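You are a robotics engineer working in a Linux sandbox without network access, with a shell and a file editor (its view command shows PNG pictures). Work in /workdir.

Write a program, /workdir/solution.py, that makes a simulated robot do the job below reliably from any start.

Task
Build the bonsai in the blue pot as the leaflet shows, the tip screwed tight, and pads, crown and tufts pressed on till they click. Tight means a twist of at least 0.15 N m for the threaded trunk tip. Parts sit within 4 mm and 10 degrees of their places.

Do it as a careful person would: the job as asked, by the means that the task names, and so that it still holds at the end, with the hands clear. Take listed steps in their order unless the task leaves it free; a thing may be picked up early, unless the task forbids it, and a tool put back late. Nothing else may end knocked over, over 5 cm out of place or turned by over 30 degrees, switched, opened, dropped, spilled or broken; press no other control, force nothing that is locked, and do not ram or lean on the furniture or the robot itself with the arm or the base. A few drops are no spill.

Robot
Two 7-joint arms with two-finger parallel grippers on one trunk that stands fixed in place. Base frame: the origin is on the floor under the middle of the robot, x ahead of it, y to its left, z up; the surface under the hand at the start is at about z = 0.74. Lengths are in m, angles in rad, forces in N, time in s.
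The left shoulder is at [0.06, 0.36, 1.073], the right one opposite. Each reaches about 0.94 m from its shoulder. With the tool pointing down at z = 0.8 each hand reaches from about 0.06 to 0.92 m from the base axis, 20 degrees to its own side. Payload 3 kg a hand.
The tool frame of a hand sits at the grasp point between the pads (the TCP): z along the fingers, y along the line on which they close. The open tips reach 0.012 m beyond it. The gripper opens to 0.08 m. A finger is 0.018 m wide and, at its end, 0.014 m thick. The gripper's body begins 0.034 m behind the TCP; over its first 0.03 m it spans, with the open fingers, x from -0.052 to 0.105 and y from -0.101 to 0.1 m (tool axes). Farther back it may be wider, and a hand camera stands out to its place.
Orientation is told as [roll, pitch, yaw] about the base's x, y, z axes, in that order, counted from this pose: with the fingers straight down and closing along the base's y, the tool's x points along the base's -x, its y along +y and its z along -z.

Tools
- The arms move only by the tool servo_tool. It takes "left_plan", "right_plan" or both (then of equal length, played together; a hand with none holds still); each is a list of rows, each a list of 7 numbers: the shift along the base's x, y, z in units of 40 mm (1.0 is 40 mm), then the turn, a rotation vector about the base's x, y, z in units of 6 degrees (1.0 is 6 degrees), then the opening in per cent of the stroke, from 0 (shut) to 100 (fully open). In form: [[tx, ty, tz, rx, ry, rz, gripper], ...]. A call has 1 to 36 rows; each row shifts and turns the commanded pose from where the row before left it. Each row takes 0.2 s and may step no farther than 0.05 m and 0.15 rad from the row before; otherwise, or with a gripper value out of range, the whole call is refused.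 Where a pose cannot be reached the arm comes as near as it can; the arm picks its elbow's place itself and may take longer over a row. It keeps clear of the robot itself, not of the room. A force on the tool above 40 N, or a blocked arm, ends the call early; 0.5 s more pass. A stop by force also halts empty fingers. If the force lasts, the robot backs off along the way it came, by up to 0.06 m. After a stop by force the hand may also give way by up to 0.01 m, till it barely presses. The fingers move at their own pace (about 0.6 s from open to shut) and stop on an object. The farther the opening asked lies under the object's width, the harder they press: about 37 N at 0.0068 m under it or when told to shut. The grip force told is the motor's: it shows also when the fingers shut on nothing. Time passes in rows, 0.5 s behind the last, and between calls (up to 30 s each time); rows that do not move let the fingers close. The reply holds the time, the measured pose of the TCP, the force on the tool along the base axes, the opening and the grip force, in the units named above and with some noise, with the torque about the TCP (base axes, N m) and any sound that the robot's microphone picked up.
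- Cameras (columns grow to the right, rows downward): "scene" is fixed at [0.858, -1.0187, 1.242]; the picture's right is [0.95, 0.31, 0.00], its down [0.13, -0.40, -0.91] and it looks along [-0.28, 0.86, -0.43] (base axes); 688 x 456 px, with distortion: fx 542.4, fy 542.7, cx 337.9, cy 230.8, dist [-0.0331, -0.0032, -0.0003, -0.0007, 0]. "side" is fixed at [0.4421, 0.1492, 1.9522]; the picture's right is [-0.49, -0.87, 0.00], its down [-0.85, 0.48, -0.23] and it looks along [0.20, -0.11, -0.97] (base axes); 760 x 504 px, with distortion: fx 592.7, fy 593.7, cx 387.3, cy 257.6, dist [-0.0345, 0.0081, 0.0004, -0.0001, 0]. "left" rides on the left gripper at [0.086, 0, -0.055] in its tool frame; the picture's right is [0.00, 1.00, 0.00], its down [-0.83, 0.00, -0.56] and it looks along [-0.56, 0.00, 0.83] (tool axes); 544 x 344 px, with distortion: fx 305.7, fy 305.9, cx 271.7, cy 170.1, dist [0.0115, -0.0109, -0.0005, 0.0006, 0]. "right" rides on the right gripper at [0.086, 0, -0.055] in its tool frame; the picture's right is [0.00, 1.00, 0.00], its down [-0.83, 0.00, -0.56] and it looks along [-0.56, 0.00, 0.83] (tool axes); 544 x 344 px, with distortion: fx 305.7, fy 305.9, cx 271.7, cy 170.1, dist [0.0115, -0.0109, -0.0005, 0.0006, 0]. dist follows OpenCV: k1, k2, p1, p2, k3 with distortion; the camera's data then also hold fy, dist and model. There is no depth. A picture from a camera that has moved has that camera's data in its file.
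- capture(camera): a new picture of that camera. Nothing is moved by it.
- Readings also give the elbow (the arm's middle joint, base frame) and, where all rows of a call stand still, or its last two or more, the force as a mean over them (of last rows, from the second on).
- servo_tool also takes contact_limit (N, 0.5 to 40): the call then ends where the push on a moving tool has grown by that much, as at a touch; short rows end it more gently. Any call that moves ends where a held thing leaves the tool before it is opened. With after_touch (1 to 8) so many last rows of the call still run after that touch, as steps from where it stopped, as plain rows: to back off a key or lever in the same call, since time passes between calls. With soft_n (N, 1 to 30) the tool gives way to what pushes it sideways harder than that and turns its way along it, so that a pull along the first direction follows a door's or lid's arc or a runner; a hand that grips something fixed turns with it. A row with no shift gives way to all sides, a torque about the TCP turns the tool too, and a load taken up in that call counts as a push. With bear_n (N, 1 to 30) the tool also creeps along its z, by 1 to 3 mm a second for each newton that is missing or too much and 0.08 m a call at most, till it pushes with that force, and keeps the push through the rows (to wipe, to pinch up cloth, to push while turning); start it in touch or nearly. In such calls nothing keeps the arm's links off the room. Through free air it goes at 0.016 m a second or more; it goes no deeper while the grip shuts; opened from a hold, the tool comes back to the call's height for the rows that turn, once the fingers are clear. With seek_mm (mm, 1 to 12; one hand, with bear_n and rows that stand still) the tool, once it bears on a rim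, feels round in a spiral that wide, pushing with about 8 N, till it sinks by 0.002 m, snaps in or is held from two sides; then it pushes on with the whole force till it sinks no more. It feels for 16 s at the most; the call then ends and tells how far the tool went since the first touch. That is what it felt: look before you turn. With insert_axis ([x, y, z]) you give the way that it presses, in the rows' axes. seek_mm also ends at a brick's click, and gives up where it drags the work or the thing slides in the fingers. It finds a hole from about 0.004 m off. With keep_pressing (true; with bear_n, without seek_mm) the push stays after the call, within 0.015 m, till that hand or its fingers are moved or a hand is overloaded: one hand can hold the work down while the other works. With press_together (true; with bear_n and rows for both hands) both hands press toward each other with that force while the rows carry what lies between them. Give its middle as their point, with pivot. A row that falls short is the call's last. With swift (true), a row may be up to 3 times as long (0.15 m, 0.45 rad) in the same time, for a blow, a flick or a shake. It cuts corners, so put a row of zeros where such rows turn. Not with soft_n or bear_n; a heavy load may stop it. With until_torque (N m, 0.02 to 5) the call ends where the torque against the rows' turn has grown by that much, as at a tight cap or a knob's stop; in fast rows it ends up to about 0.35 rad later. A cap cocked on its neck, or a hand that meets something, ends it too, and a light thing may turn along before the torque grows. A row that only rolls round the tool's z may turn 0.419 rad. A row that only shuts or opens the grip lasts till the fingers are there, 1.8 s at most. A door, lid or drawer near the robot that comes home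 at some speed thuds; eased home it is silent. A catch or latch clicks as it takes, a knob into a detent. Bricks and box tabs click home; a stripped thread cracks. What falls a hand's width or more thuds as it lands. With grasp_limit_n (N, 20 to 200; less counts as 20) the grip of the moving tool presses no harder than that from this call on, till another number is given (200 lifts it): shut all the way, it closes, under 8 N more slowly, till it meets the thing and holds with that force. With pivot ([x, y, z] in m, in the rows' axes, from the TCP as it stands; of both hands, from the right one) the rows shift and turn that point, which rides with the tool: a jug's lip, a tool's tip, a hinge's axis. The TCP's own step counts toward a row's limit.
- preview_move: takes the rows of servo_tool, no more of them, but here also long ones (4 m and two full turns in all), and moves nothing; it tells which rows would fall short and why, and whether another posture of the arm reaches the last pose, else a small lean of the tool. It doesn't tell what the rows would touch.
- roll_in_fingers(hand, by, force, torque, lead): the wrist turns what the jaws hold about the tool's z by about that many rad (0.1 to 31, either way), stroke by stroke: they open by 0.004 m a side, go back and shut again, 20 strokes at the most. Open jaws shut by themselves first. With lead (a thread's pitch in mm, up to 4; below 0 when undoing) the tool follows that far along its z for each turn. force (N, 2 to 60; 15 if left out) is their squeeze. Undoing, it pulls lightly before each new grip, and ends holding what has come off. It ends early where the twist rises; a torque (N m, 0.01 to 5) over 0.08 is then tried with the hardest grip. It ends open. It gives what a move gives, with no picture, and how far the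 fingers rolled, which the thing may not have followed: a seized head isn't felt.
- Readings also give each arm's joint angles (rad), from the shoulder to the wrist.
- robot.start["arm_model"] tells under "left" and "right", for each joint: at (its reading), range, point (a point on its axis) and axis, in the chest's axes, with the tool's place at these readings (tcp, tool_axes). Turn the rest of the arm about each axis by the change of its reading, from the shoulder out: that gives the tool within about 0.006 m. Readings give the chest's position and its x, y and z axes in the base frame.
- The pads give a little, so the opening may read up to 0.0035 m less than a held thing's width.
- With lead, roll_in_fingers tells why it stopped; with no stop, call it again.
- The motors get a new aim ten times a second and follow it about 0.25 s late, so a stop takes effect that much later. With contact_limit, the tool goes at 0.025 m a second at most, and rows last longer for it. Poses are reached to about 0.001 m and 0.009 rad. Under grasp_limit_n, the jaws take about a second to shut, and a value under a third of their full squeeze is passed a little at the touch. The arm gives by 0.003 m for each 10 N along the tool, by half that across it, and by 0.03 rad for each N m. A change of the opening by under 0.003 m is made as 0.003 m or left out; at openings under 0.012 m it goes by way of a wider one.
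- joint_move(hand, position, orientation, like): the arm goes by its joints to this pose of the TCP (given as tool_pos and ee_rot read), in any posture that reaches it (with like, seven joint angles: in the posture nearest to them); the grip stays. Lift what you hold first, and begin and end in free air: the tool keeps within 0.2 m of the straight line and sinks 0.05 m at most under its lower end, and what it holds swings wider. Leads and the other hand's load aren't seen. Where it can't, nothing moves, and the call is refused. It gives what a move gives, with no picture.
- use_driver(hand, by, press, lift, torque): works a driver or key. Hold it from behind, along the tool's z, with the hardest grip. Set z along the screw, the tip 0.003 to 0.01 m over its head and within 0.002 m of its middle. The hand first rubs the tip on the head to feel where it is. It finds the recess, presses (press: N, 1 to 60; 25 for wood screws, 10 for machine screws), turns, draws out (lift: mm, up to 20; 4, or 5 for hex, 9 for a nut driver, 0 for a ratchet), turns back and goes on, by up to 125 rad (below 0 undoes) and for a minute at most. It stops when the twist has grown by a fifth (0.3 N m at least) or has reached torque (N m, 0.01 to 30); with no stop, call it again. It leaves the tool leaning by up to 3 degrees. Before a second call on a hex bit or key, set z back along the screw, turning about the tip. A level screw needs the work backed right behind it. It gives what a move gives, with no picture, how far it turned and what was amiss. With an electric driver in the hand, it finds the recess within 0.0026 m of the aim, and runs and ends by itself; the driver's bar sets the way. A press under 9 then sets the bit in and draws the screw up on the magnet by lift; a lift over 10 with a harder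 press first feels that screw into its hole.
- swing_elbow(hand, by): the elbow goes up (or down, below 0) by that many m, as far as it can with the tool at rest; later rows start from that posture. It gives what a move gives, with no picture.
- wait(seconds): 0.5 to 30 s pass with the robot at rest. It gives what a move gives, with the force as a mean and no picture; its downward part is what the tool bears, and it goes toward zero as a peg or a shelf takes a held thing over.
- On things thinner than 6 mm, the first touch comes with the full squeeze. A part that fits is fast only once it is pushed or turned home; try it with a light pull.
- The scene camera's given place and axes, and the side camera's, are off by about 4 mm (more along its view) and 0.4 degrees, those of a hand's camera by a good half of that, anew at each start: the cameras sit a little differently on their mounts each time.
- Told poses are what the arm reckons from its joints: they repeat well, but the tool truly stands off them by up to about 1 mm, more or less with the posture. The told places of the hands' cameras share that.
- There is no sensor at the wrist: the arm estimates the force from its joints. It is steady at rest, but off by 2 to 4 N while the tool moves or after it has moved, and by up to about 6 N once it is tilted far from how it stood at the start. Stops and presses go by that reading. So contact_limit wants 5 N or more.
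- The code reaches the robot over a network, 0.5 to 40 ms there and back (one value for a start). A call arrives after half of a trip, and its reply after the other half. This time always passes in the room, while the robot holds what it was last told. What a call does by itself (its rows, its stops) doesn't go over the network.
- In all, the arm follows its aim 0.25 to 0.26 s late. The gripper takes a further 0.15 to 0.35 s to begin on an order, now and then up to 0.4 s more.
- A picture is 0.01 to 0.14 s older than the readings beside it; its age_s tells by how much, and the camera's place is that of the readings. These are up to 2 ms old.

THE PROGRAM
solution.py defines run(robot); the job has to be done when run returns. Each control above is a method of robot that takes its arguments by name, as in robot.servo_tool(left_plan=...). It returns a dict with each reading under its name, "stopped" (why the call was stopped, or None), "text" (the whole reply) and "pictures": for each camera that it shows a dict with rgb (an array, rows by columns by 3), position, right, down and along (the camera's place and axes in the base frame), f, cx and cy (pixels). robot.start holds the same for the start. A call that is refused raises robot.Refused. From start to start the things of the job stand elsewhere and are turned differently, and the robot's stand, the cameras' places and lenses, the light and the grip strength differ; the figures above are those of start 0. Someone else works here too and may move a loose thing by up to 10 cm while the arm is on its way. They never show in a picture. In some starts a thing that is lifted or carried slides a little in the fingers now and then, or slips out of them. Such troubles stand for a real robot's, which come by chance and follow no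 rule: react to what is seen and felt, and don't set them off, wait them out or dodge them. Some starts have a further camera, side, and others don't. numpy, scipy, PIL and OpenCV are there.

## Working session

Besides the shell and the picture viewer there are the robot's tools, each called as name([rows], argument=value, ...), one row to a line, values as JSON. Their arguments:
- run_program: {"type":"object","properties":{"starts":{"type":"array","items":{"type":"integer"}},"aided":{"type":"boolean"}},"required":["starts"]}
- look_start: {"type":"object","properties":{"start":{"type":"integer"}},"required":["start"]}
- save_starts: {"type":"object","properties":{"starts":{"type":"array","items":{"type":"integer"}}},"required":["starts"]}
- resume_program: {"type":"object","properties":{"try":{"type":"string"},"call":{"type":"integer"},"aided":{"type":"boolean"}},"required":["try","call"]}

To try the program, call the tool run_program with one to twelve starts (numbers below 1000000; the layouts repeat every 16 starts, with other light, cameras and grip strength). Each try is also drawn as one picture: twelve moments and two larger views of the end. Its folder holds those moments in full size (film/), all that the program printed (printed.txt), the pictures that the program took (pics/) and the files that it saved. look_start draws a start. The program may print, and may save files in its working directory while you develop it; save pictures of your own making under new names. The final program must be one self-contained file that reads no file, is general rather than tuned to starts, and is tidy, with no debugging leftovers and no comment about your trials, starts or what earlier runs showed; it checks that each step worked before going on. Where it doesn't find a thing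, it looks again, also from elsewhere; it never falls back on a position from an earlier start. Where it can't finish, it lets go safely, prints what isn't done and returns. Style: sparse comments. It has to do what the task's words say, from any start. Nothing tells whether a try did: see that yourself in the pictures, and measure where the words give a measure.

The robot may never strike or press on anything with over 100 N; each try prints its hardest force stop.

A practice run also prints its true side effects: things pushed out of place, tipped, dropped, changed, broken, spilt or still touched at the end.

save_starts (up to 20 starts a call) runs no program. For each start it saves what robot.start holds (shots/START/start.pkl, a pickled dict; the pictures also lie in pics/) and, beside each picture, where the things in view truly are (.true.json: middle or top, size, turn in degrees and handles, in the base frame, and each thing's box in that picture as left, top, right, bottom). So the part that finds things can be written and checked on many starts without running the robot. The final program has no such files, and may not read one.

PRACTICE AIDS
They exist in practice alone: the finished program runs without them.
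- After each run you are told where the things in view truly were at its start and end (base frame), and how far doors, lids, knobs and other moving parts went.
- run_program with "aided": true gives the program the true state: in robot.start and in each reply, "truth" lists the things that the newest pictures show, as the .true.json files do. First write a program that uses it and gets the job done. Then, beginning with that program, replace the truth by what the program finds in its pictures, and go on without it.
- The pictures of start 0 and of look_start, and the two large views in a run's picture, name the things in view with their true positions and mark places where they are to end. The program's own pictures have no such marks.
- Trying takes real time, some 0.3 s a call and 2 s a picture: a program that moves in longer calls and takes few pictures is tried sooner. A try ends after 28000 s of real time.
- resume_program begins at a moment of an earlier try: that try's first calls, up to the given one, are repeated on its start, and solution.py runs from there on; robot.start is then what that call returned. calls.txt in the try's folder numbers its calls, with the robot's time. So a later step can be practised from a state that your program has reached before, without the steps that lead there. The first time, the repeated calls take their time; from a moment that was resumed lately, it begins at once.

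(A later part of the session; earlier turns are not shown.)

```bash
cd /workdir && cat src/c_view.py src/d_arm.py
```

```text
# ---------------------------------------------------------------- pictures and edge fitting

MOUNT_SPREAD = np.array([0.003, 0.003, 0.003, 0.005, 0.005, 0.005, 0.0015])


def ramp(x, low, high):
    return np.clip((x - low) / (high - low), 0, 1)


def stone_colour(view, red, blue, bright):
    """Greyer than the table round about, and not in deep shade."""
    around = [cv2.resize(cv2.medianBlur(np.uint8(np.clip(x[::3, ::3], 0, 255)), 31), x.shape[::-1]).astype(np.float32)
              for x in (blue * 250 + 128, bright * 150)]
    greyer = blue - np.maximum((around[0] - 128) / 250, -0.02)
    return ramp(greyer, 0.02, 0.06) * ramp(np.abs(red), 0.16, 0.1) * ramp(bright * 150 / (around[1] + 1), 0.55, 0.75)


COLOURS = {
    "table": lambda view, r, b, v: ramp(np.abs(r), 0.2, 0.12) * ramp(np.abs(b - 0.06), 0.26, 0.18) * ramp(v, 0.5, 0.65),
    "board": lambda view, r, b, v: ramp(np.abs(r - 0.2), 0.2, 0.14) * ramp(np.abs(b + 0.4), 0.28, 0.22) * ramp(v, 0.5, 0.65),
    "rim": lambda view, r, b, v: ramp(b - r, 0.15, 0.4) * ramp(r, 0, -0.1),
    "leaf": lambda view, r, b, v: ramp(r, -0.12, -0.26) * ramp(b, 0, -0.12),
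    "lime": lambda view, r, b, v: ramp(r, -0.12, -0.26) * ramp(b - r, -0.05, -0.3),
    "tuft": lambda view, r, b, v: ramp(r, 0.22, 0.38) * ramp(b, 0.16, 0.27),
    "bark": lambda view, r, b, v: ramp(v, 0.68, 0.48) * ramp(r - b, 0.05, 0.17) * ramp(r, 0, 0.1),
    "red": lambda view, r, b, v: ramp(r, 0.6, 0.8) * ramp(np.abs(b), 0.27, 0.17) * ramp(v, 0.35, 0.5),
    "yellow": lambda view, r, b, v: ramp(b, -0.55, -0.75) * ramp(np.abs(r - 0.05), 0.25, 0.15) * ramp(v, 0.45, 0.6),
    "blue": lambda view, r, b, v: ramp(b, 0.3, 0.48) * ramp(r, -0.15, -0.28) * ramp(v, 0.4, 0.55),
    "orange": lambda view, r, b, v: ramp(r, 0.33, 0.48) * ramp(b, -0.25, -0.42) * ramp(v, 0.45, 0.6),
    "white": lambda view, r, b, v: ramp(np.abs(r + 0.02), 0.18, 0.1) * ramp(b, -0.02, 0.06) * ramp(v, 0.6, 0.9),
    "stone": stone_colour,
}


class View:
    """A picture with its camera; `mount` is the hand's shared correction of the told camera pose."""

    def __init__(self, picture, mount, gain, tool, width, load=None):
        self.rgb = cv2.GaussianBlur(np.asarray(picture["rgb"], np.float32), (0, 0), 0.6)
        self.size = np.array(self.rgb.shape[1::-1])
        axes = np.array([picture[k] for k in ("right", "down", "along")], float).T
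        self.told = pose(Rotation.from_matrix(axes).as_matrix(), picture["position"])
        self.told_focal = np.array([picture["f"], picture.get("fy", picture["f"])], float)
        self.centre = np.array([picture["cx"], picture["cy"]], float)
        self.dist = np.array(picture.get("dist", np.zeros(5)), float)
        self.mount, self.gain, self.tool, self.width, self.load = mount, gain, tool, width, load
        self.layers = {}

    @property
    def camera(self):
        return self.told @ nudged(np.eye(4), self.mount[:6])

    @property
    def focal(self):
        return self.told_focal * (1 + self.mount[6])

    def local(self, points):
        camera = self.camera
        return (np.asarray(points, float) - camera[:3, 3]) @ camera[:3, :3]

    def project(self, points):
        q = self.local(points)
        z = np.maximum(q[..., 2], 1e-3)
        x, y = q[..., 0] / z, q[..., 1] / z
        k1, k2, p1, p2, k3 = self.dist
        r2 = np.minimum(x * x + y * y, 1.5)
        k = 1 + r2 * (k1 + r2 * (k2 + r2 * k3))
        xy = np.stack([x * k + 2 * p1 * x * y + p2 * (r2 + 2 * x * x),
                       y * k + 2 * p2 * x * y + p1 * (r2 + 2 * y * y)], -1)
        return xy * self.focal + self.centre

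    def rays(self, pixels):
        matrix = np.array([[self.focal[0], 0, self.centre[0]], [0, self.focal[1], self.centre[1]], [0, 0, 1]])
        xy = cv2.undistortPoints(np.asarray(pixels, float).reshape(-1, 1, 2), matrix, self.dist).reshape(-1, 2)
        return unit(np.c_[xy, np.ones(len(xy))] @ self.camera[:3, :3].T)

    def at_height(self, pixels, z):
        rays, eye = self.rays(pixels), self.camera[:3, 3]
        return eye + rays * ((z - eye[2]) / np.minimum(rays[:, 2], -0.05))[:, None]

    def inside(self, uv, margin=2):
        return np.all((uv >= margin) & (uv <= self.size - 1 - margin), -1)

    def sample(self, uv, image=None):
        image = self.rgb if image is None else image
        grid = np.asarray(uv, np.float32).reshape(len(uv), -1, 2)
        values = cv2.remap(image, grid, None, cv2.INTER_LINEAR, borderMode=cv2.BORDER_REPLICATE)
        return values.reshape(uv.shape[:-1] + image.shape[2:])

    def paint(self, canvas, points, value):
        if np.all(self.local(points)[:, 2] > 0.005):
            corners = np.clip(self.project(points), -3000, 3000).astype(np.float32)
            cv2.fillConvexPoly(canvas, np.int32(cv2.convexHull(corners) * 16), value, shift=4)

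    @cached_property
    def colour(self):
        """Redness, blueness and brightness, all against the table's."""
        rgb = self.rgb * np.float32(self.gain) + 0.03
        return np.log(rgb[..., 0] / rgb[..., 1]), np.log(rgb[..., 2] / rgb[..., 1]), rgb.max(-1)

    def layer(self, name):
        """How well each pixel has the named colour, from 0 to 1."""
        if name not in self.layers:
            self.layers[name] = COLOURS[name](self, *self.colour)
        return self.layers[name]

    def mask(self, bodies=()):
        """The pixels behind the hand's own fingers, what they hold, and the given convex bodies."""
        bodies = [*bodies, *(apply(self.tool, piece) for piece in finger_pieces(self.width))]
        if self.load is not None:
            kind, hold = self.load
            bodies += MODELS[kind].bodies(self.tool @ hold)
        mask = np.zeros(self.rgb.shape[:2], np.uint8)
        for body in bodies:
            self.paint(mask, body, 1)
        return cv2.dilate(mask, np.ones((9, 9), np.uint8)) > 0

    def from_tool(self):
        """The same picture in the tool's frame, with the load unmasked."""
        view = copy(self)
        view.told, view.tool, view.load = inverse(self.tool) @ self.told, np.eye(4), None
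        return view


def outline(view, model, T, hidden=None, spacing=2.5):
    """Visible contour samples of a model: (corner a, corner b, blend, image normal, material)."""
    world = apply(T, model.points)
    uv = view.project(world)
    ahead = view.local(world)[:, 2] > 0.005
    layer = np.zeros(view.rgb.shape[:2], np.uint8)
    found = []
    for material, index in model.pieces:
        if not ahead[index].all() or np.abs(uv[index]).max() > 3000:
            continue
        hull = index[cv2.convexHull(uv[index].astype(np.float32), returnPoints=False).ravel()]
        cv2.fillConvexPoly(layer, np.int32(uv[hull] * 16), material, shift=4)
        if material == BLANK:
            continue
        after = np.roll(hull, -1)
        side = uv[after] - uv[hull]
        length = np.linalg.norm(side, axis=1) + 1e-9
        ends = np.cumsum(length)
        along = np.arange(spacing / 2, ends[-1], spacing)
        k = np.searchsorted(ends, along)
        normal = side[k, ::-1] / length[k, None] * [1, -1]
        found.append((hull[k], after[k], 1 - (ends[k] - along) / length[k], normal, np.full(len(k), material)))
    if not found:
        return None
    a, b, blend, normal, material = (np.concatenate(x) for x in zip(*found))
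    at = uv[a] + (uv[b] - uv[a]) * blend[:, None]
    keep = view.inside(at, 4)
    inner, outer = (np.int32(np.clip(at + normal * s, 0, view.size - 1) + 0.5) for s in (-1.5, 2))
    keep &= (layer[inner[:, 1], inner[:, 0]] == material) & (layer[outer[:, 1], outer[:, 0]] != material)
    beyond = layer[outer[:, 1], outer[:, 0]]
    keep &= beyond != BLANK
    for covering, covered in COVERS:
        keep &= (material != covered) | (beyond != covering)
    if hidden is not None:
        keep &= ~hidden[inner[:, 1], inner[:, 0]] & ~hidden[outer[:, 1], outer[:, 0]]
    return tuple(x[keep] for x in (a, b, blend, normal, material)) if keep.any() else None


def edge_strength(view, at, normal, material, offsets):
    """How much like the material's border the picture looks at each offset along the normals."""
    steps = np.r_[offsets[0] - 1, offsets[0] - 0.5, offsets, offsets[-1] + 0.5, offsets[-1] + 1]
    line = at[:, None] + normal[:, None] * steps[:, None]
    across = normal[:, None, ::-1] * [1, -1]
    colour = sum(view.sample(line + across * k) for k in (-1, 0, 1)) / 3
    change = colour[:, :-4] - colour[:, 4:]
    level = (colour[:, :-4] + colour[:, 4:]).mean(-1) / 2 + 25
    strength = np.zeros(change.shape[:2])
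    for m in np.unique(material):
        rows, mix = material == m, MATERIALS[m]
        strength[rows] = change[rows] @ mix if np.any(mix) else np.linalg.norm(change[rows], axis=-1) * 0.6
    return strength, level


def find_edges(view, at, normal, material, reach):
    """The nearest clear border along each normal: (pixels, weights)."""
    offsets = np.arange(-reach, reach + 0.1, 0.5)
    strength, level = edge_strength(view, at, normal, material, offsets)
    peak = (strength[:, 1:-1] >= strength[:, :-2]) & (strength[:, 1:-1] > strength[:, 2:])
    contrast = (strength / level)[:, 1:-1]
    merit = peak * np.clip(contrast, 0, 0.5) * np.exp(-0.5 * (offsets[1:-1] / (0.7 * reach)) ** 2)
    best, rows = merit.argmax(1), np.arange(len(at))
    low, mid, high = (strength[rows, best + k] for k in range(3))
    offset = offsets[best + 1] + 0.25 * (high - low) / np.maximum(2 * mid - low - high, 1e-6)
    weight = (merit[rows, best] > 0) * np.clip((contrast[rows, best] - 0.03) / 0.12, 0, 1)
    return at + normal * np.where(weight > 0, offset, 0)[:, None], weight


class Fit:
    """A fitted pose, and for each contour sample its material and whether it was seen."""

    def __init__(self, T, material=(), seen=(), latest=0):
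        self.T, self.material, self.seen, self.latest = T, np.array(material), np.array(seen), latest

    def share(self, *materials):
        seen = self.seen[np.isin(self.material, materials)] if materials else self.seen
        return float(seen.mean()) if len(seen) else 0.0

    def belied(self, least):
        """Whether the latest picture should show the contour but shows less than that share of it."""
        return self.latest > 15 and self.seen[-self.latest:].mean() < least


def fit_pose(model, start, views, spread, reaches=(6, 4, 3, 2), hidden=None, mounts=(), fingers=False):
    """Slides the model's contours onto the pictures' edges.

    spread is the doubt about the start (shift, turn); `mounts` are refined too, if asked with the fingers' help."""
    T = start
    hidden = hidden or [view.mask() for view in views]
    spread = np.concatenate([spread] + [MOUNT_SPREAD] * len(mounts))
    for reach in reaches:
        blocks = [edge_equations(view, model, T, mask, reach, mounts) for view, mask in zip(views, hidden)]
        blocks += [edge_equations(view.from_tool(), finger_model(view.width), None, None, reach, mounts)
                   for view in views if fingers]
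        blocks = [block for block in blocks if block is not None]
        if not blocks:
            return Fit(T)
        J, miss, weight, noise, material = (np.concatenate(x) for x in zip(*blocks))
        offset = np.concatenate([difference(T, start), *mounts])
        step = np.zeros(len(spread))
        for _ in range(5):
            w = (weight / noise) ** 2 / (1 + ((miss + J @ step) / np.maximum(noise, reach / 4)) ** 2) / 4
            step = -np.linalg.solve((J.T * w) @ J + np.diag(spread ** -2), (J.T * w) @ miss + offset / spread ** 2)
        T = nudged(T, step[:6])
        for i, mount in enumerate(mounts):
            mount += step[6 + 7 * i:13 + 7 * i]
    return Fit(T, material, (weight > 0.2) & (np.abs(miss + J @ step) < 1.5 * noise), len(blocks[-1][0]))


def edge_equations(view, model, T, hidden, reach, mounts):
    """Per contour sample: its miss's derivatives, the miss, its weight, noise and material. No T: a fixed model."""
    steps, T = ([], np.eye(4)) if T is None else (np.eye(6) * 1e-5, T)
    samples = outline(view, model, T, hidden)
    if samples is None:
        return None
    a, b, blend, normal, material = samples
    local = model.points[a] + (model.points[b] - model.points[a]) * blend[:, None]
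    at = view.project(apply(T, local))
    noise = np.hypot(0.4, ROUGHNESS[material] * view.focal[0] / view.local(apply(T, local))[:, 2])
    edge, weight = find_edges(view, at, normal, material, max(reach, np.round(2 * np.median(noise))))
    J = np.zeros((len(at), 6 + 7 * len(mounts)))
    for i, step in enumerate(steps):
        J[:, i] = ((view.project(apply(nudged(T, step), local)) - at) * normal).sum(1) / 1e-5
    for k, mount in enumerate(mounts):
        for i in range(7 if mount is view.mount else 0):
            mount[i] += 1e-5
            J[:, 6 + 7 * k + i] = ((view.project(apply(T, local)) - at) * normal).sum(1) / 1e-5
            mount[i] -= 1e-5
    return J, ((at - edge) * normal).sum(1), weight, noise, material


# ---------------------------------------------------------------- reach and clearance

class Chain:
    """An arm's kinematics, for many postures at once."""

    def __init__(self, model, chest):
        self.at, self.range = np.array(model["at"]), np.array(model["range"])
        self.axis = unit(np.array(model["axis"]) @ chest[:3, :3].T)
        self.point = apply(chest, model["point"])
        self.tool = chest @ pose(Rotation.from_matrix(np.array(model["tool_axes"]).T).as_matrix(), model["tcp"])
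        shoulder, elbow, wrist = self.point[[1, 3, 5]]
        self.wrist, self.span = apply(inverse(self.tool), wrist), norm(elbow - shoulder) + norm(wrist - elbow)

    def within_reach(self, goals):
        """A quick test: whether the stretched arm is long enough."""
        shoulder = np.einsum("nji,nj->ni", goals[:, :3, :3], self.point[1] - goals[:, :3, 3])
        aside = np.linalg.norm(shoulder[:, :2], axis=1) - norm(self.wrist[:2])
        return np.hypot(aside, shoulder[:, 2] - self.wrist[2]) < self.span

    def forward(self, q):
        """Tool poses, and each joint's axis and a point on it."""
        T = np.tile(np.eye(4), (len(q), 1, 1))
        axes, points, step = np.zeros((len(q), 7, 3)), np.zeros((len(q), 7, 3)), T.copy()
        for j, (axis, point) in enumerate(zip(self.axis, self.point)):
            axes[:, j], points[:, j] = T[:, :3, :3] @ axis, T[:, :3, :3] @ point + T[:, :3, 3]
            step[:, :3, :3] = Rotation.from_rotvec(np.outer(q[:, j] - self.at[j], axis)).as_matrix()
            step[:, :3, 3] = point - step[:, :3, :3] @ point
            T = T @ step
        return T @ self.tool, axes, points

    def solve(self, goals, seed=None):
        """Postures for the goals with the elbow up, and how far each keeps from the joints' ends (below 0: missed)."""
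        low, high = self.range.T
        q = np.tile(self.at if seed is None else seed, (len(goals), 1))
        for _ in range(30):
            T, axes, points = self.forward(q)
            spin = Rotation.from_matrix(goals[:, :3, :3] @ T[:, :3, :3].transpose(0, 2, 1)).as_rotvec()
            miss = np.c_[goals[:, :3, 3] - T[:, :3, 3], 0.3 * spin]
            J = np.concatenate([np.cross(axes, T[:, None, :3, 3] - points), 0.3 * axes], -1)
            drift = -q * [0, 0, 0.3, 0, 0.05, 0, 0]
            rest = miss - np.einsum("nji,nj->ni", J, drift)
            step = drift + (J @ np.linalg.solve(J.transpose(0, 2, 1) @ J + 4e-4 * np.eye(6), rest[..., None]))[..., 0]
            q = q + step / np.maximum(np.abs(step[:, :6]).max(1, keepdims=True) / 0.35, 1)
            q[:, :6] = np.clip(q[:, :6], low[:6] + [0, 0, 0, STRAIGHT, 0, 0], high[:6])
        middle = (low[6] + high[6]) / 2
        q[:, 6] = (q[:, 6] - middle + np.pi) % (2 * np.pi) - np.pi + middle
        slack = np.minimum(q - low - [0, 0, 0, STRAIGHT, 0, 0, 0], high - q).min(1)
        missed = np.linalg.norm(miss, axis=1)
        return np.clip(q, low, high), np.where(missed < 0.002, slack, -missed)

    def links(self, q, swivel):
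        """Balls that cover the wrist and the forearm, which may stand that far turned about the tool."""
        _, axes, points = self.forward(q)
        wrist, elbow, inward = points[:, 5], points[:, 3], -np.sign(self.point[1, 1]) * axes[:, 5]
        centres = np.stack([wrist + (elbow - wrist) * along + inward * aside for along, aside in FOREARM], 1)
        swing = np.cross(axes[:, 6, None], centres - points[:, 6, None]) * swivel
        centres = np.hstack([centres - swing, centres, centres + swing])
        return np.dstack([centres, np.full(centres.shape[:2], 0.057)])


FOREARM = [(0, 0), (0.25, 0), (0.5, 0), (0.75, 0), (0, 0.07), (0.17, 0.07), (0.35, 0.05)]  # share of its length, m inward
STRAIGHT = 0.42  # the elbow's reading, above its lower end, at full stretch
# The hand in the tool frame, as boxes (x0, x1, y0, y1, z0, z1) with a rounding radius, in mm.
HAND_BOXES = [(-20, 20, -101, 101, -45, -34, 0), (-27, 27, -102, 102, -60, -45, 0), (-32, 32, -103, 103, -107, -60, 0),
              (-53, -28, -16, 16, -85, -44, 0), (73, 106, -16, 16, -86, -50, 0), (28, 55, -8, 8, -102, -78, 0),
              (55, 80, -8, 8, -92, -68, 0), (-25, 25, -92, 92, -140, -107, 0), (0, 0, 0, 0, -215, -112, 46)]


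def hand_boxes(width):
    """The middles, half sizes and radii of the fingers' and the hand's boxes."""
    y = width / 2 / MM
    fingers = [(-x, x, *sorted((s * (y + y0), s * (y + y1))), z0, z1, 0) for s in (-1, 1)
               for x, y0, y1, z0, z1 in ((9.5, 0, 15, -10, 12), (10, 4, 21, -20, -10), (11, 8, 27, -34, -20))]
    boxes = np.array(fingers + HAND_BOXES, float) * MM
    return (boxes[:, 1:6:2] + boxes[:, 0:6:2]) / 2, (boxes[:, 1:6:2] - boxes[:, 0:6:2]) / 2, boxes[:, 6]


def placed(T, balls):
    return np.c_[apply(T, balls[:, :3]), balls[:, 3]]


def hand_height(tools, width):
    """For each tool pose, the height of the hand's lowest point."""
    centre, half, radius = hand_boxes(width)
    up = tools[:, 2, :3]
    return (tools[:, 2, 3, None] + up @ centre.T - np.abs(up) @ half.T - radius).min(1)


def hand_gap(tools, width, balls):
    """For each tool pose, the least distance from the hand to the balls."""
    centre, half, radius = hand_boxes(width)
    gap = np.full(len(tools), 0.1)
    for i, T in enumerate(tools):
        local = (balls[:, :3] - T[:3, 3]) @ T[:3, :3]
        near = np.all(np.abs(local - [0.026, 0, -0.125]) < np.array([0.12, 0.145, 0.18]) + balls[:, 3:], 1)
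        if near.any():
            outside = np.abs(local[near, None] - centre) - half
            depth = np.linalg.norm(np.maximum(outside, 0), axis=-1) + np.minimum(outside.max(-1), 0)
            gap[i] = (depth - radius - balls[near, 3:]).min()
    return gap


def ball_gap(movers, balls):
    """For each set of moving balls, its least distance to the fixed ones."""
    if not len(balls):
        return np.full(len(movers), 0.1)
    return np.array([(cdist(m[:, :3], balls[:, :3]) - m[:, 3:] - balls[:, 3]).min() for m in movers])
```

```bash
cd /workdir && cat src/e_hand.py src/f_find.py
```

```text
# ---------------------------------------------------------------- one arm with its hand and camera

FAST, SLOW, CREEP = 0.04, 0.005, 0.002  # m a row
TOUCH = 8.0
OPEN = 0.08


class Trouble(Exception):
    """A step went wrong and has to be begun afresh."""


class Hand:
    def __init__(self, robot, name, readings):
        self.robot, self.name, self.readings = robot, name, readings
        chest = pose(np.array(robot.start["chest axes"]).T, robot.start["chest position"])
        self.chain = Chain(robot.start["arm_model"][name], chest)
        self.side = 1 if name == "left" else -1
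        self.home, self.off_limits = facing((0.33, self.side * 0.48, 1.08)), np.zeros((0, 4))
        self.mount, self.gain = np.zeros(7), np.ones(3)
        self.aim, self.opening = self.tool, OPEN
        self.part = self.hold = self.seen = None  # what is held, its pose in the tool frame, and as the camera has it
        self.gripped, self.clicked = 0.0, False
        self.camera = inverse(self.tool) @ self.view(robot.start["pictures"][name]).told

    @property
    def tool(self):
        R = Rotation.from_euler("xyz", self.readings[self.name + "_ee_rot"]).as_matrix()
        return pose(R @ DOWNWARD, self.readings[self.name + "_tool_pos"])

    @property
    def width(self):
        return self.readings[self.name + "_gripper_width"]

    @property
    def joints(self):
        return np.array(self.readings[self.name + "_joint angles"])

    @property
    def lost(self):
        return self.part is not None and self.width < max(self.gripped - 0.009, 0.002)

    def check_load(self):
        if self.lost:
            raise Trouble(f"the {self.part.kind} slipped out")

    def note(self, reply):
        self.readings.update(reply)
        self.clicked |= any(sound in str(reply.get("heard")) for sound in ("snap", "click"))
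        if reply["stopped"]:
            self.aim = self.tool
        return reply

    def play(self, steps, **options):
        rows = [[*map(float, d[:3] / 0.04), *map(float, np.degrees(d[3:]) / 6), float(100 * self.opening / OPEN)]
                for d in steps]
        for first in range(0, len(rows), 36):
            reply = self.note(self.robot.servo_tool(**{self.name + "_plan": rows[first:first + 36]}, **options))
            if reply["stopped"]:
                break
        return reply

    def follow(self, *legs, **options):
        """Goes straight from pose to pose; each leg is a pose and the length of its rows."""
        lag = difference(self.tool, self.aim)
        at, steps = nudged(self.aim, lag * (0.3 if norm(lag[:3]) < 0.002 else 1)), []
        for T, step in legs:
            d = difference(T, at)
            n = int(max(1, np.ceil(norm(d[:3]) / step), np.ceil(norm(d[3:]) / 0.14)))
            at, steps = T, steps + [d / n] * n
        self.aim = at
        return self.play(steps, **options)

    def go(self, T, step=FAST):
        if self.follow((T, step))["stopped"]:
            raise Trouble(f"the {self.name} arm met something")

    def settle(self, T):
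        for _ in range(3):
            self.go(T, 0.015)
            if norm(difference(self.tool, T)[:3]) < 0.0006:
                break

    def feel(self, T):
        """Goes to T slowly, ending at a touch; tells how far it stayed off."""
        way = T[:3, 3] - self.tool[:3, 3]
        near = [(shifted(T, -unit(way) * 0.014), SLOW)] if norm(way) > 0.018 else []
        self.follow(*near, (T, CREEP), contact_limit=TOUCH)
        return norm(T[:3, 3] - self.tool[:3, 3])

    def rise(self, by, step=0.015):
        self.go(shifted(self.tool, UP * by), step)

    def jaws(self, opening):
        self.opening = min(opening, OPEN)
        self.play([np.zeros(6)])

    def press(self, force, seek=0):
        """Bears straight down, feeling round for a hole if asked."""
        options = {"seek_mm": seek} if seek else {}
        self.play([np.zeros(6)] * (3 if seek else 7), bear_n=force, insert_axis=[0, 0, -1], **options)
        self.aim = self.tool

    def twist(self, torque, squeeze):
        """Grips and turns clockwise a little; tells whether the twist grew to that torque."""
        self.opening = 0.0
        self.play([np.zeros(6)], grasp_limit_n=squeeze)
        reply = self.play([np.r_[0, 0, 0, -0.05 * UP]] * 14, until_torque=torque)
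        self.aim = self.tool
        return "torque" in str(reply["stopped"])

    def turn_wrist(self, angle):
        """Turns the last joint to that reading."""
        by, axis = angle - self.joints[6], self.chain.forward(self.joints[None])[1][0, 6]
        rows = int(abs(by) / 0.14) + 1
        self.play([np.r_[0, 0, 0, axis * by / rows]] * rows)
        self.aim = self.tool

    def view(self, picture):
        return View(picture, self.mount, self.gain, self.tool, self.width, self.part and (self.part.kind, self.hold))

    def look(self):
        return self.view(self.robot.capture(camera=self.name)["pictures"][self.name])

    def parked_balls(self):
        """The parked hand and forearm as an obstacle to the other arm."""
        body = balls_at(apply(self.home, [[0.02, y, z] for y in (-0.06, 0.06) for z in (-0.04, -0.12)]), 0.09)
        return np.vstack([body, self.chain.links(self.chain.solve(self.home[None])[0], 0.1)[0]])

    def rate(self, tools, width, balls, floor, top):
        """The cost of coming down on each pose from `top` above it: tight room, strained joints and crossing over count."""
        room, slack = np.full((2, len(tools)), 1.0)
        balls = np.vstack([balls, self.off_limits + [0, 0, 0, 0.03]])
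        alive = np.flatnonzero((hand_height(tools, width) > floor + 0.0012) & self.chain.within_reach(tools))
        for rise in (0, top, *np.arange(0.012, top, 0.018)):
            poses = pose(None, UP * rise) @ tools[alive]
            room[alive] = np.minimum(room[alive], hand_gap(poses, width, balls) + 0.002 * (rise == 0))
            alive, poses = alive[room[alive] > 0.0028], poses[room[alive] > 0.0028]
            if len(alive) and rise in (0, top):
                postures, spare = self.chain.solve(poses)
                slack[alive] = np.minimum(slack[alive], spare)
                room[alive] = np.minimum(room[alive], self.arm_gap(postures, balls, floor, 0.15))
                alive = alive[(room[alive] > 0.0028) & (slack[alive] > 0.1)]
        cost = np.full(len(tools), np.inf)
        cost[alive] = (0.8 * ramp(room, 0.008, 0.003) + 0.1 * ramp(room, 0.03, 0) + 0.7 * ramp(slack, 0.5, 0.1)
                       + ramp(-self.side * tools[:, 1, 3], 0.05, 0.4))[alive]
        return cost

    def clears(self, tool, balls, floor):
        tools = np.array([tool, shifted(tool, UP * 0.02)])
        return hand_height(tools, self.opening)[0] > floor and hand_gap(tools, self.opening, balls).min() > -0.0005

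    def arm_gap(self, postures, balls, floor, swivel):
        links = self.chain.links(postures, swivel)
        return np.minimum(ball_gap(links, balls[balls[:, 2] > floor + 0.03]), links[..., 2].min(1) - floor - 0.09) - 0.005

    def travel(self, goal, balls, floor):
        """Goes up, across by the joints and down, no higher than it takes to keep clear."""
        best, width, balls = None, max(self.width, self.opening), np.vstack([balls, self.off_limits])
        for height in floor + np.arange(0.06, 0.45, 0.03):
            ends = np.array([shifted(T, UP * max(0, height - T[2, 3])) for T in (self.tool, goal)])
            first, last = self.chain.solve(ends[:1], self.joints)[0], self.chain.solve(ends[1:])[0]
            postures = first + np.linspace(0, 1, int(np.abs(last - first).max() / 0.03) + 3)[:, None] * (last - first)
            tools = self.chain.forward(postures)[0]
            room = np.min([hand_gap(tools, width, balls), hand_height(tools, width) - floor,
                           self.arm_gap(postures, balls, floor, 0.3)], 0)
            if self.part is not None:
                load = np.array([placed(T @ self.hold, BALLS[self.part.kind]) for T in tools])
                room = np.minimum(room, np.minimum(ball_gap(load, balls), load[..., 2].min(1) - floor - 0.02))
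            along = np.linalg.norm(tools[:, None, :3, 3] - ends[:, :3, 3], axis=-1).min(1)
            turned = np.minimum(*(np.abs(postures - q).max(1) for q in (first, last)))
            spare = (room - np.minimum(0.002 + 0.5 * along + 0.05 * turned, 0.022)).min()
            if best is None or spare > best[0]:
                best = spare, tools
            if spare > 0:
                break
        spare, tools = best
        if spare < -0.015:
            raise Trouble(f"no clear way for the {self.name} arm")
        self.run_through(tools, goal)

    def raise_elbow(self):
        """Brings the elbow back up where the arm has drifted from the posture that its plans assume."""
        planned = self.chain.forward(self.chain.solve(self.tool[None])[0])[2][0, 3]
        for _ in range(3):
            if norm(planned - self.readings[self.name + "_elbow"]) > 0.035:
                self.note(self.robot.swing_elbow(hand=self.name, by=0.15))

    def run_through(self, tools, goal):
        way = [tools[0]]
        for T, after in zip(tools[1:], tools[2:]):
            d = difference(after, way[-1])
            if norm(d[:3]) > FAST or norm(d[3:]) > 0.14:
                way.append(T)
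        if self.follow((way[0], 0.03), *((T, FAST) for T in way + [tools[-1]]))["stopped"]:
            raise Trouble(f"the {self.name} arm met something")
        self.raise_elbow()
        if norm(difference(self.tool, goal)[:3]) > 0.002:
            self.go(goal, 0.025)
        miss = difference(self.tool, goal)
        if norm(miss[:3]) > 0.006 or norm(miss[3:]) > 0.05:
            raise Trouble(f"the {self.name} arm fell short")


# ---------------------------------------------------------------- finding things on the table

CELL = 0.0025
TABLE_HEIGHT, BOARD_HEIGHT = 0.74, 0.009
TIP_LEAN = np.radians(112)  # the tip rests on its taper


class Grid:
    """A patch of the table seen from above."""

    def __init__(self, low, high):
        self.low = np.array(low, float)
        self.xy = np.stack(np.meshgrid(*(np.arange(a, b, CELL) for a, b in zip(low, high)), indexing="ij"), -1)

    def at(self, z):
        return np.dstack([self.xy, np.full(self.xy.shape[:2], z)])

    def fuse(self, views, hidden, z, *names):
        """The named colours at height z, averaged over the views; near, steep views count most."""
        points = self.at(z)
        total, weights = np.zeros((len(names), *points.shape[:2])), np.full(points.shape[:2], 1e-6)
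        for view, mask in zip(views, hidden):
            uv, way = view.project(points), view.camera[:3, 3] - points
            weight = view.inside(uv) * (1 - view.sample(uv, np.float32(mask)))
            weight = weight * (0.3 * way[..., 2] / (way ** 2).sum(-1)) ** 3
            for layer, name in zip(total, names):
                layer += weight * view.sample(uv, view.layer(name))
            weights += weight
        return total / weights

    def peaks(self, score, least, apart):
        """The cells of a score's peaks, the highest first."""
        score, found = score.copy(), []
        while score.max() > least and len(found) < 16:
            best = np.unravel_index(score.argmax(), score.shape)
            found.append(best)
            score[np.linalg.norm(self.xy - self.xy[best], axis=-1) < apart] = 0
        return found


def disc_mean(image, radius):
    n = int(radius / CELL) + 1
    kernel = ramp(np.hypot(*np.mgrid[-n:n + 1, -n:n + 1]), radius / CELL + 0.5, radius / CELL - 0.5)
    return cv2.filter2D(image, -1, kernel / kernel.sum())


def largest_patch(mask):
    _, labels, stats, _ = cv2.connectedComponentsWithStats(np.uint8(mask))
    return labels == 1 + stats[1:, cv2.CC_STAT_AREA].argmax() if mask.any() else mask


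def table_colour(views):
    points = Grid((0.45, -0.45), (0.85, 0.45)).at(TABLE_HEIGHT)
    pixels = np.vstack([view.sample(uv)[view.inside(uv)] for view in views for uv in [view.project(points)]])
    pixels = pixels[(pixels.mean(1) > 0.8 * np.median(pixels.mean(1))) & (pixels[:, 2] > 0.6 * pixels[:, 0])]
    return np.median(pixels[pixels.max(1) <= max(250, np.percentile(pixels.max(1), 15))], axis=0)


def find_table(views, hidden):
    """The table top's least and greatest x and y."""
    grid = Grid((0.1, -0.95), (1.05, 0.95))
    top = largest_patch(disc_mean(grid.fuse(views, hidden, TABLE_HEIGHT, "table")[0], 0.005) > 0.5)
    rows, columns = (np.flatnonzero(top.sum(axis) > 0.25 * top.sum(axis).max()) for axis in (1, 0))
    return grid.xy[rows[0], columns[0]], grid.xy[rows[-1], columns[-1]]


def find_board(grid, views, hidden):
    """The outline of the wooden board, or None."""
    patch = largest_patch(disc_mean(grid.fuse(views, hidden, TABLE_HEIGHT + BOARD_HEIGHT, "board")[0], 0.005) > 0.5)
    if patch.sum() * CELL ** 2 < 0.015:
        return None
    return cv2.boxPoints(cv2.minAreaRect(np.float32(grid.xy[patch] / MM))) * MM


def find_leaflet(views, rng):
    """The corners of the leaning leaflet, from features matched between pictures, or None."""
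    sift, points = cv2.SIFT_create(), [np.zeros((0, 3))]
    features = [sift.detectAndCompute(cv2.resize(np.uint8(v.rgb[..., 1]), None, fx=2, fy=2), None) for v in views]
    for (a, (keys_a, looks_a)), (b, (keys_b, looks_b)) in combinations(zip(views, features), 2):
        if min(len(keys_a), len(keys_b)) < 2:
            continue
        matches = [m for m, n in cv2.BFMatcher().knnMatch(looks_a, looks_b, k=2) if m.distance < 0.8 * n.distance]
        if not matches:
            continue
        ray_a = a.rays(np.array([keys_a[m.queryIdx].pt for m in matches]) / 2 - 0.25)
        ray_b = b.rays(np.array([keys_b[m.trainIdx].pt for m in matches]) / 2 - 0.25)
        base, normal = b.camera[:3, 3] - a.camera[:3, 3], np.cross(ray_a, ray_b)
        depth = (np.cross(base, ray_b) * normal).sum(1) / ((normal ** 2).sum(1) + 1e-9)
        good = (np.abs(unit(normal) @ base) < 0.004) & (np.linalg.norm(normal, axis=1) > 0.15) & (depth > 0.1)
        points.append((a.camera[:3, 3] + ray_a * depth[:, None])[good])
    points = np.vstack(points)
    points = points[(np.abs(points[:, 2] - TABLE_HEIGHT - 0.16) < 0.14) & (np.abs(points[:, 0] - 0.9) < 0.35)]
    best = []
    for _ in range(600 if len(points) > 20 else 0):
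        p = rng.choice(points, 3, replace=False)
        normal = unit(np.cross(p[1] - p[0], p[2] - p[0]))
        if 0.3 < abs(normal[2]) < 0.8:
            best = max(best, points[np.abs((points - p[0]) @ normal) < 0.005], key=len)
    if len(best) < 20:
        return None
    middle = best.mean(0)
    normal = np.linalg.svd(best - middle, full_matrices=False)[2][2]
    across = unit(np.cross(UP, normal))
    upward = np.cross(normal, across)
    low, high = np.percentile((best - middle) @ across, [1, 99])
    margin = max(0.02, (LEAFLET_WIDTH - high + low) / 2 + 0.005)
    foot = middle - upward * (middle[2] - TABLE_HEIGHT) / upward[2]
    return np.array([foot + across * side + upward * up for side in (low - margin, high + margin) for up in (0, 0.32)])


def find_pot(grid, views, hidden):
    """The pot's rough pose from its blue rim round green moss, up to half a turn, or None."""
    rim, moss = np.float32(grid.fuse(views, hidden, TABLE_HEIGHT + RIM_TOP * MM, "rim", "leaf"))
    rim, n = disc_mean(rim, 0.004), int(0.13 / CELL)
    offsets = np.dstack(np.mgrid[-n:n + 1, -n:n + 1]) * CELL
    best = 0.55, None
    for yaw in np.radians(np.arange(0, 180, 3)):
        edge = (np.abs(offsets @ yawed(yaw)[:2, :2]) - np.array(POT_HALF) * MM + 0.003).max(-1)
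        score = sum(cv2.filter2D(image, -1, kernel / kernel.sum(), borderType=cv2.BORDER_CONSTANT) for image, kernel in
                    ((rim, np.abs(edge) < 0.003), (moss, np.abs(edge + 0.015) < 0.008)))
        if score.max() > best[0]:
            place = grid.xy[np.unravel_index(score.argmax(), score.shape)]
            best = score.max(), pose(yawed(yaw), [*place, TABLE_HEIGHT])
    return best[1]


def best_views(views, hidden, point, count=3):
    """The nearest, steepest views that show the point, with their masks."""
    around = point + ring(0, 0, 0, 0.02, 6)

    def merit(pair):
        view, mask = pair
        uv, way = view.project(around), view.camera[:3, 3] - point
        return np.mean(view.inside(uv) * (1 - view.sample(uv, np.float32(mask)))) ** 3 * way[2] / (way @ way)

    return tuple(map(list, zip(*sorted(zip(views, hidden), key=merit, reverse=True)[:count])))


def doubt(across, height, tilt, yaw):
    return np.array([across, across, height, tilt, tilt, yaw])


def fit_best(kind, starts, views, hidden, spread, reaches=(5, 3, 2)):
    return max((fit_pose(MODELS[kind], T, views, spread, reaches, hidden=hidden) for T in starts), key=Fit.share)


def section_starts(name, disc, views, hidden, floor):
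    """The likeliest poses of a section whose disc is at that point, by how well its twigs lie on bark."""
    _, top, _, twigs = SECTIONS[name]
    middle = np.array([*top[:2], SECTION_HEIGHT]) * MM
    spine = np.vstack([twig_line(nodes)[0][2:] for nodes in twigs]) * MM - middle
    leans = [np.zeros(3), *ring(0, 0, 0, 0.17, 6), *ring(0, 0, 0, 0.34, 10)]
    turns = np.array([yawed(yaw) @ turn(lean) for yaw in np.radians(np.arange(0, 360, 4)) for lean in leans])
    points = disc + spine @ turns.transpose(0, 2, 1)
    score = -20 * np.maximum(floor - points[..., 2].min(1), 0) + turns[:, 2, 2]
    for view, mask in zip(views, hidden):
        uv = view.project(points)
        seen = view.inside(uv) * (1 - view.sample(uv, np.float32(mask)))
        lines = cv2.GaussianBlur(view.layer("bark"), (0, 0), 1) - cv2.GaussianBlur(view.layer("bark"), (0, 0), 8)
        score += 1.5 * (seen * (view.sample(uv, lines) - 0.05)).mean(1)
    return [pose(R, disc - R @ middle) for R in turns[np.argsort(-score)[:3]]]


def grounded(kind, T, floor):
    return shifted(T, UP * (floor - apply(T, MODELS[kind].points)[:, 2].min()))


def resting(kind, xy, floor, tilt=0.0, yaw=0.0):
    """The pose of a round part with its middle over xy."""
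    R = yawed(yaw) @ turn([0, tilt, 0])
    return grounded(kind, pose(R, np.r_[xy, 0] - R @ UP * PROFILES[kind][-1][0] * 0.45 * MM), floor)


class Part:
    def __init__(self, kind, T):
        self.kind, self.T = kind, T


def find_parts(grid, views, hidden, floor_at, wanted):
    """The loose parts of the wanted kinds."""
    floor = floor_at(grid.low)
    leaf, lime, tuft, stone, bark, *ground = grid.fuse(views, hidden, floor + 0.014,
                                                       "leaf", "lime", "tuft", "stone", "bark", "table", "board")
    tuft = tuft * (disc_mean(np.maximum(*ground), 0.035) > 0.25)
    parts = []
    for cell in grid.peaks(disc_mean(leaf, 0.022), 0.5, 0.04):
        kind = "crown" if disc_mean(lime, 0.018)[cell] > 0.55 else "pad"
        parts.append(Part(kind, resting(kind, grid.xy[cell], floor_at(grid.xy[cell]))))
    parts += [Part("tuft", resting("tuft", grid.xy[cell], floor_at(grid.xy[cell])))
              for cell in grid.peaks(disc_mean(tuft, 0.012) - disc_mean(tuft, 0.035), 0.35, 0.025)]

    names = [name for name in SECTIONS if name in wanted]
    for name, colour in zip(names, grid.fuse(views, hidden, floor + 0.03, *names)):
        score = disc_mean(colour, SECTIONS[name][2] * MM) * ramp(disc_mean(bark, 0.03), 0.02, 0.1)
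        fits = []
        for cell in grid.peaks(score - disc_mean(colour, 0.03), 0.15, 0.03)[:3]:
            disc = np.r_[grid.xy[cell], floor_at(grid.xy[cell]) + SECTION_HEIGHT * MM]
            near = best_views(views, hidden, disc)
            fits.append(fit_best(name, section_starts(name, disc, *near, floor), *near, doubt(0.005, 0.005, 0.2, 0.1)))
        parts += [Part(name, fit.T) for fit in sorted(fits, key=Fit.share)[-1:] if fit.share() > 0.45]

    def unclaimed(colour, radius, least):
        taken = np.vstack([[9, 9, 9, 0]] + [placed(part.T, BALLS[part.kind]) for part in parts])
        cells = grid.peaks(disc_mean(colour, radius) - disc_mean(colour, 0.035), least, 0.025)
        return [cell for cell in cells if np.linalg.norm(taken[:, :2] - grid.xy[cell], axis=1).min() > 0.007]

    def fit_at(cell, kind, postures, spread):
        xy = grid.xy[cell]
        return fit_best(kind, [resting(kind, xy, floor_at(xy), *posture) for posture in postures],
                        *best_views(views, hidden, np.r_[xy, floor]), spread, (6, 5, 3, 2))

    if "tip" in wanted:
        postures = [(0, 0)] + [(TIP_LEAN, yaw) for yaw in np.radians(np.arange(0, 360, 30))]
        fits = [fit_at(cell, "tip", postures, doubt(0.004, 0.002, 0.1, 0.3)) for cell in unclaimed(bark, 0.011, 0.25)[:4]]
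        parts += [Part("tip", grounded("tip", fit.T, floor_at(fit.T[:2, 3])))
                  for fit in sorted(fits, key=Fit.share)[-1:] if fit.share() > 0.45]

    rocks, cells = [kind for kind in HOLLOWS if kind in wanted], unclaimed(stone, 0.009, 0.25)[:6]
    if rocks and cells:
        fits = [[fit_at(cell, kind, [(0, 0)], doubt(0.004, 0.0005, 0.01, 0.001)) for kind in rocks] for cell in cells]
        radii = np.sqrt([disc_mean(stone, 0.022)[cell] for cell in cells]) * 23
        merit = np.array([[fit.share() for fit in row] for row in fits]) - 2 * np.abs(
            np.log(radii[:, None] / [HOLLOWS[kind][2] for kind in rocks]))
        parts += [Part(rocks[k], fits[i][k].T) for i, k in zip(*linear_sum_assignment(-merit)) if merit[i, k] > 0]
    return parts
```

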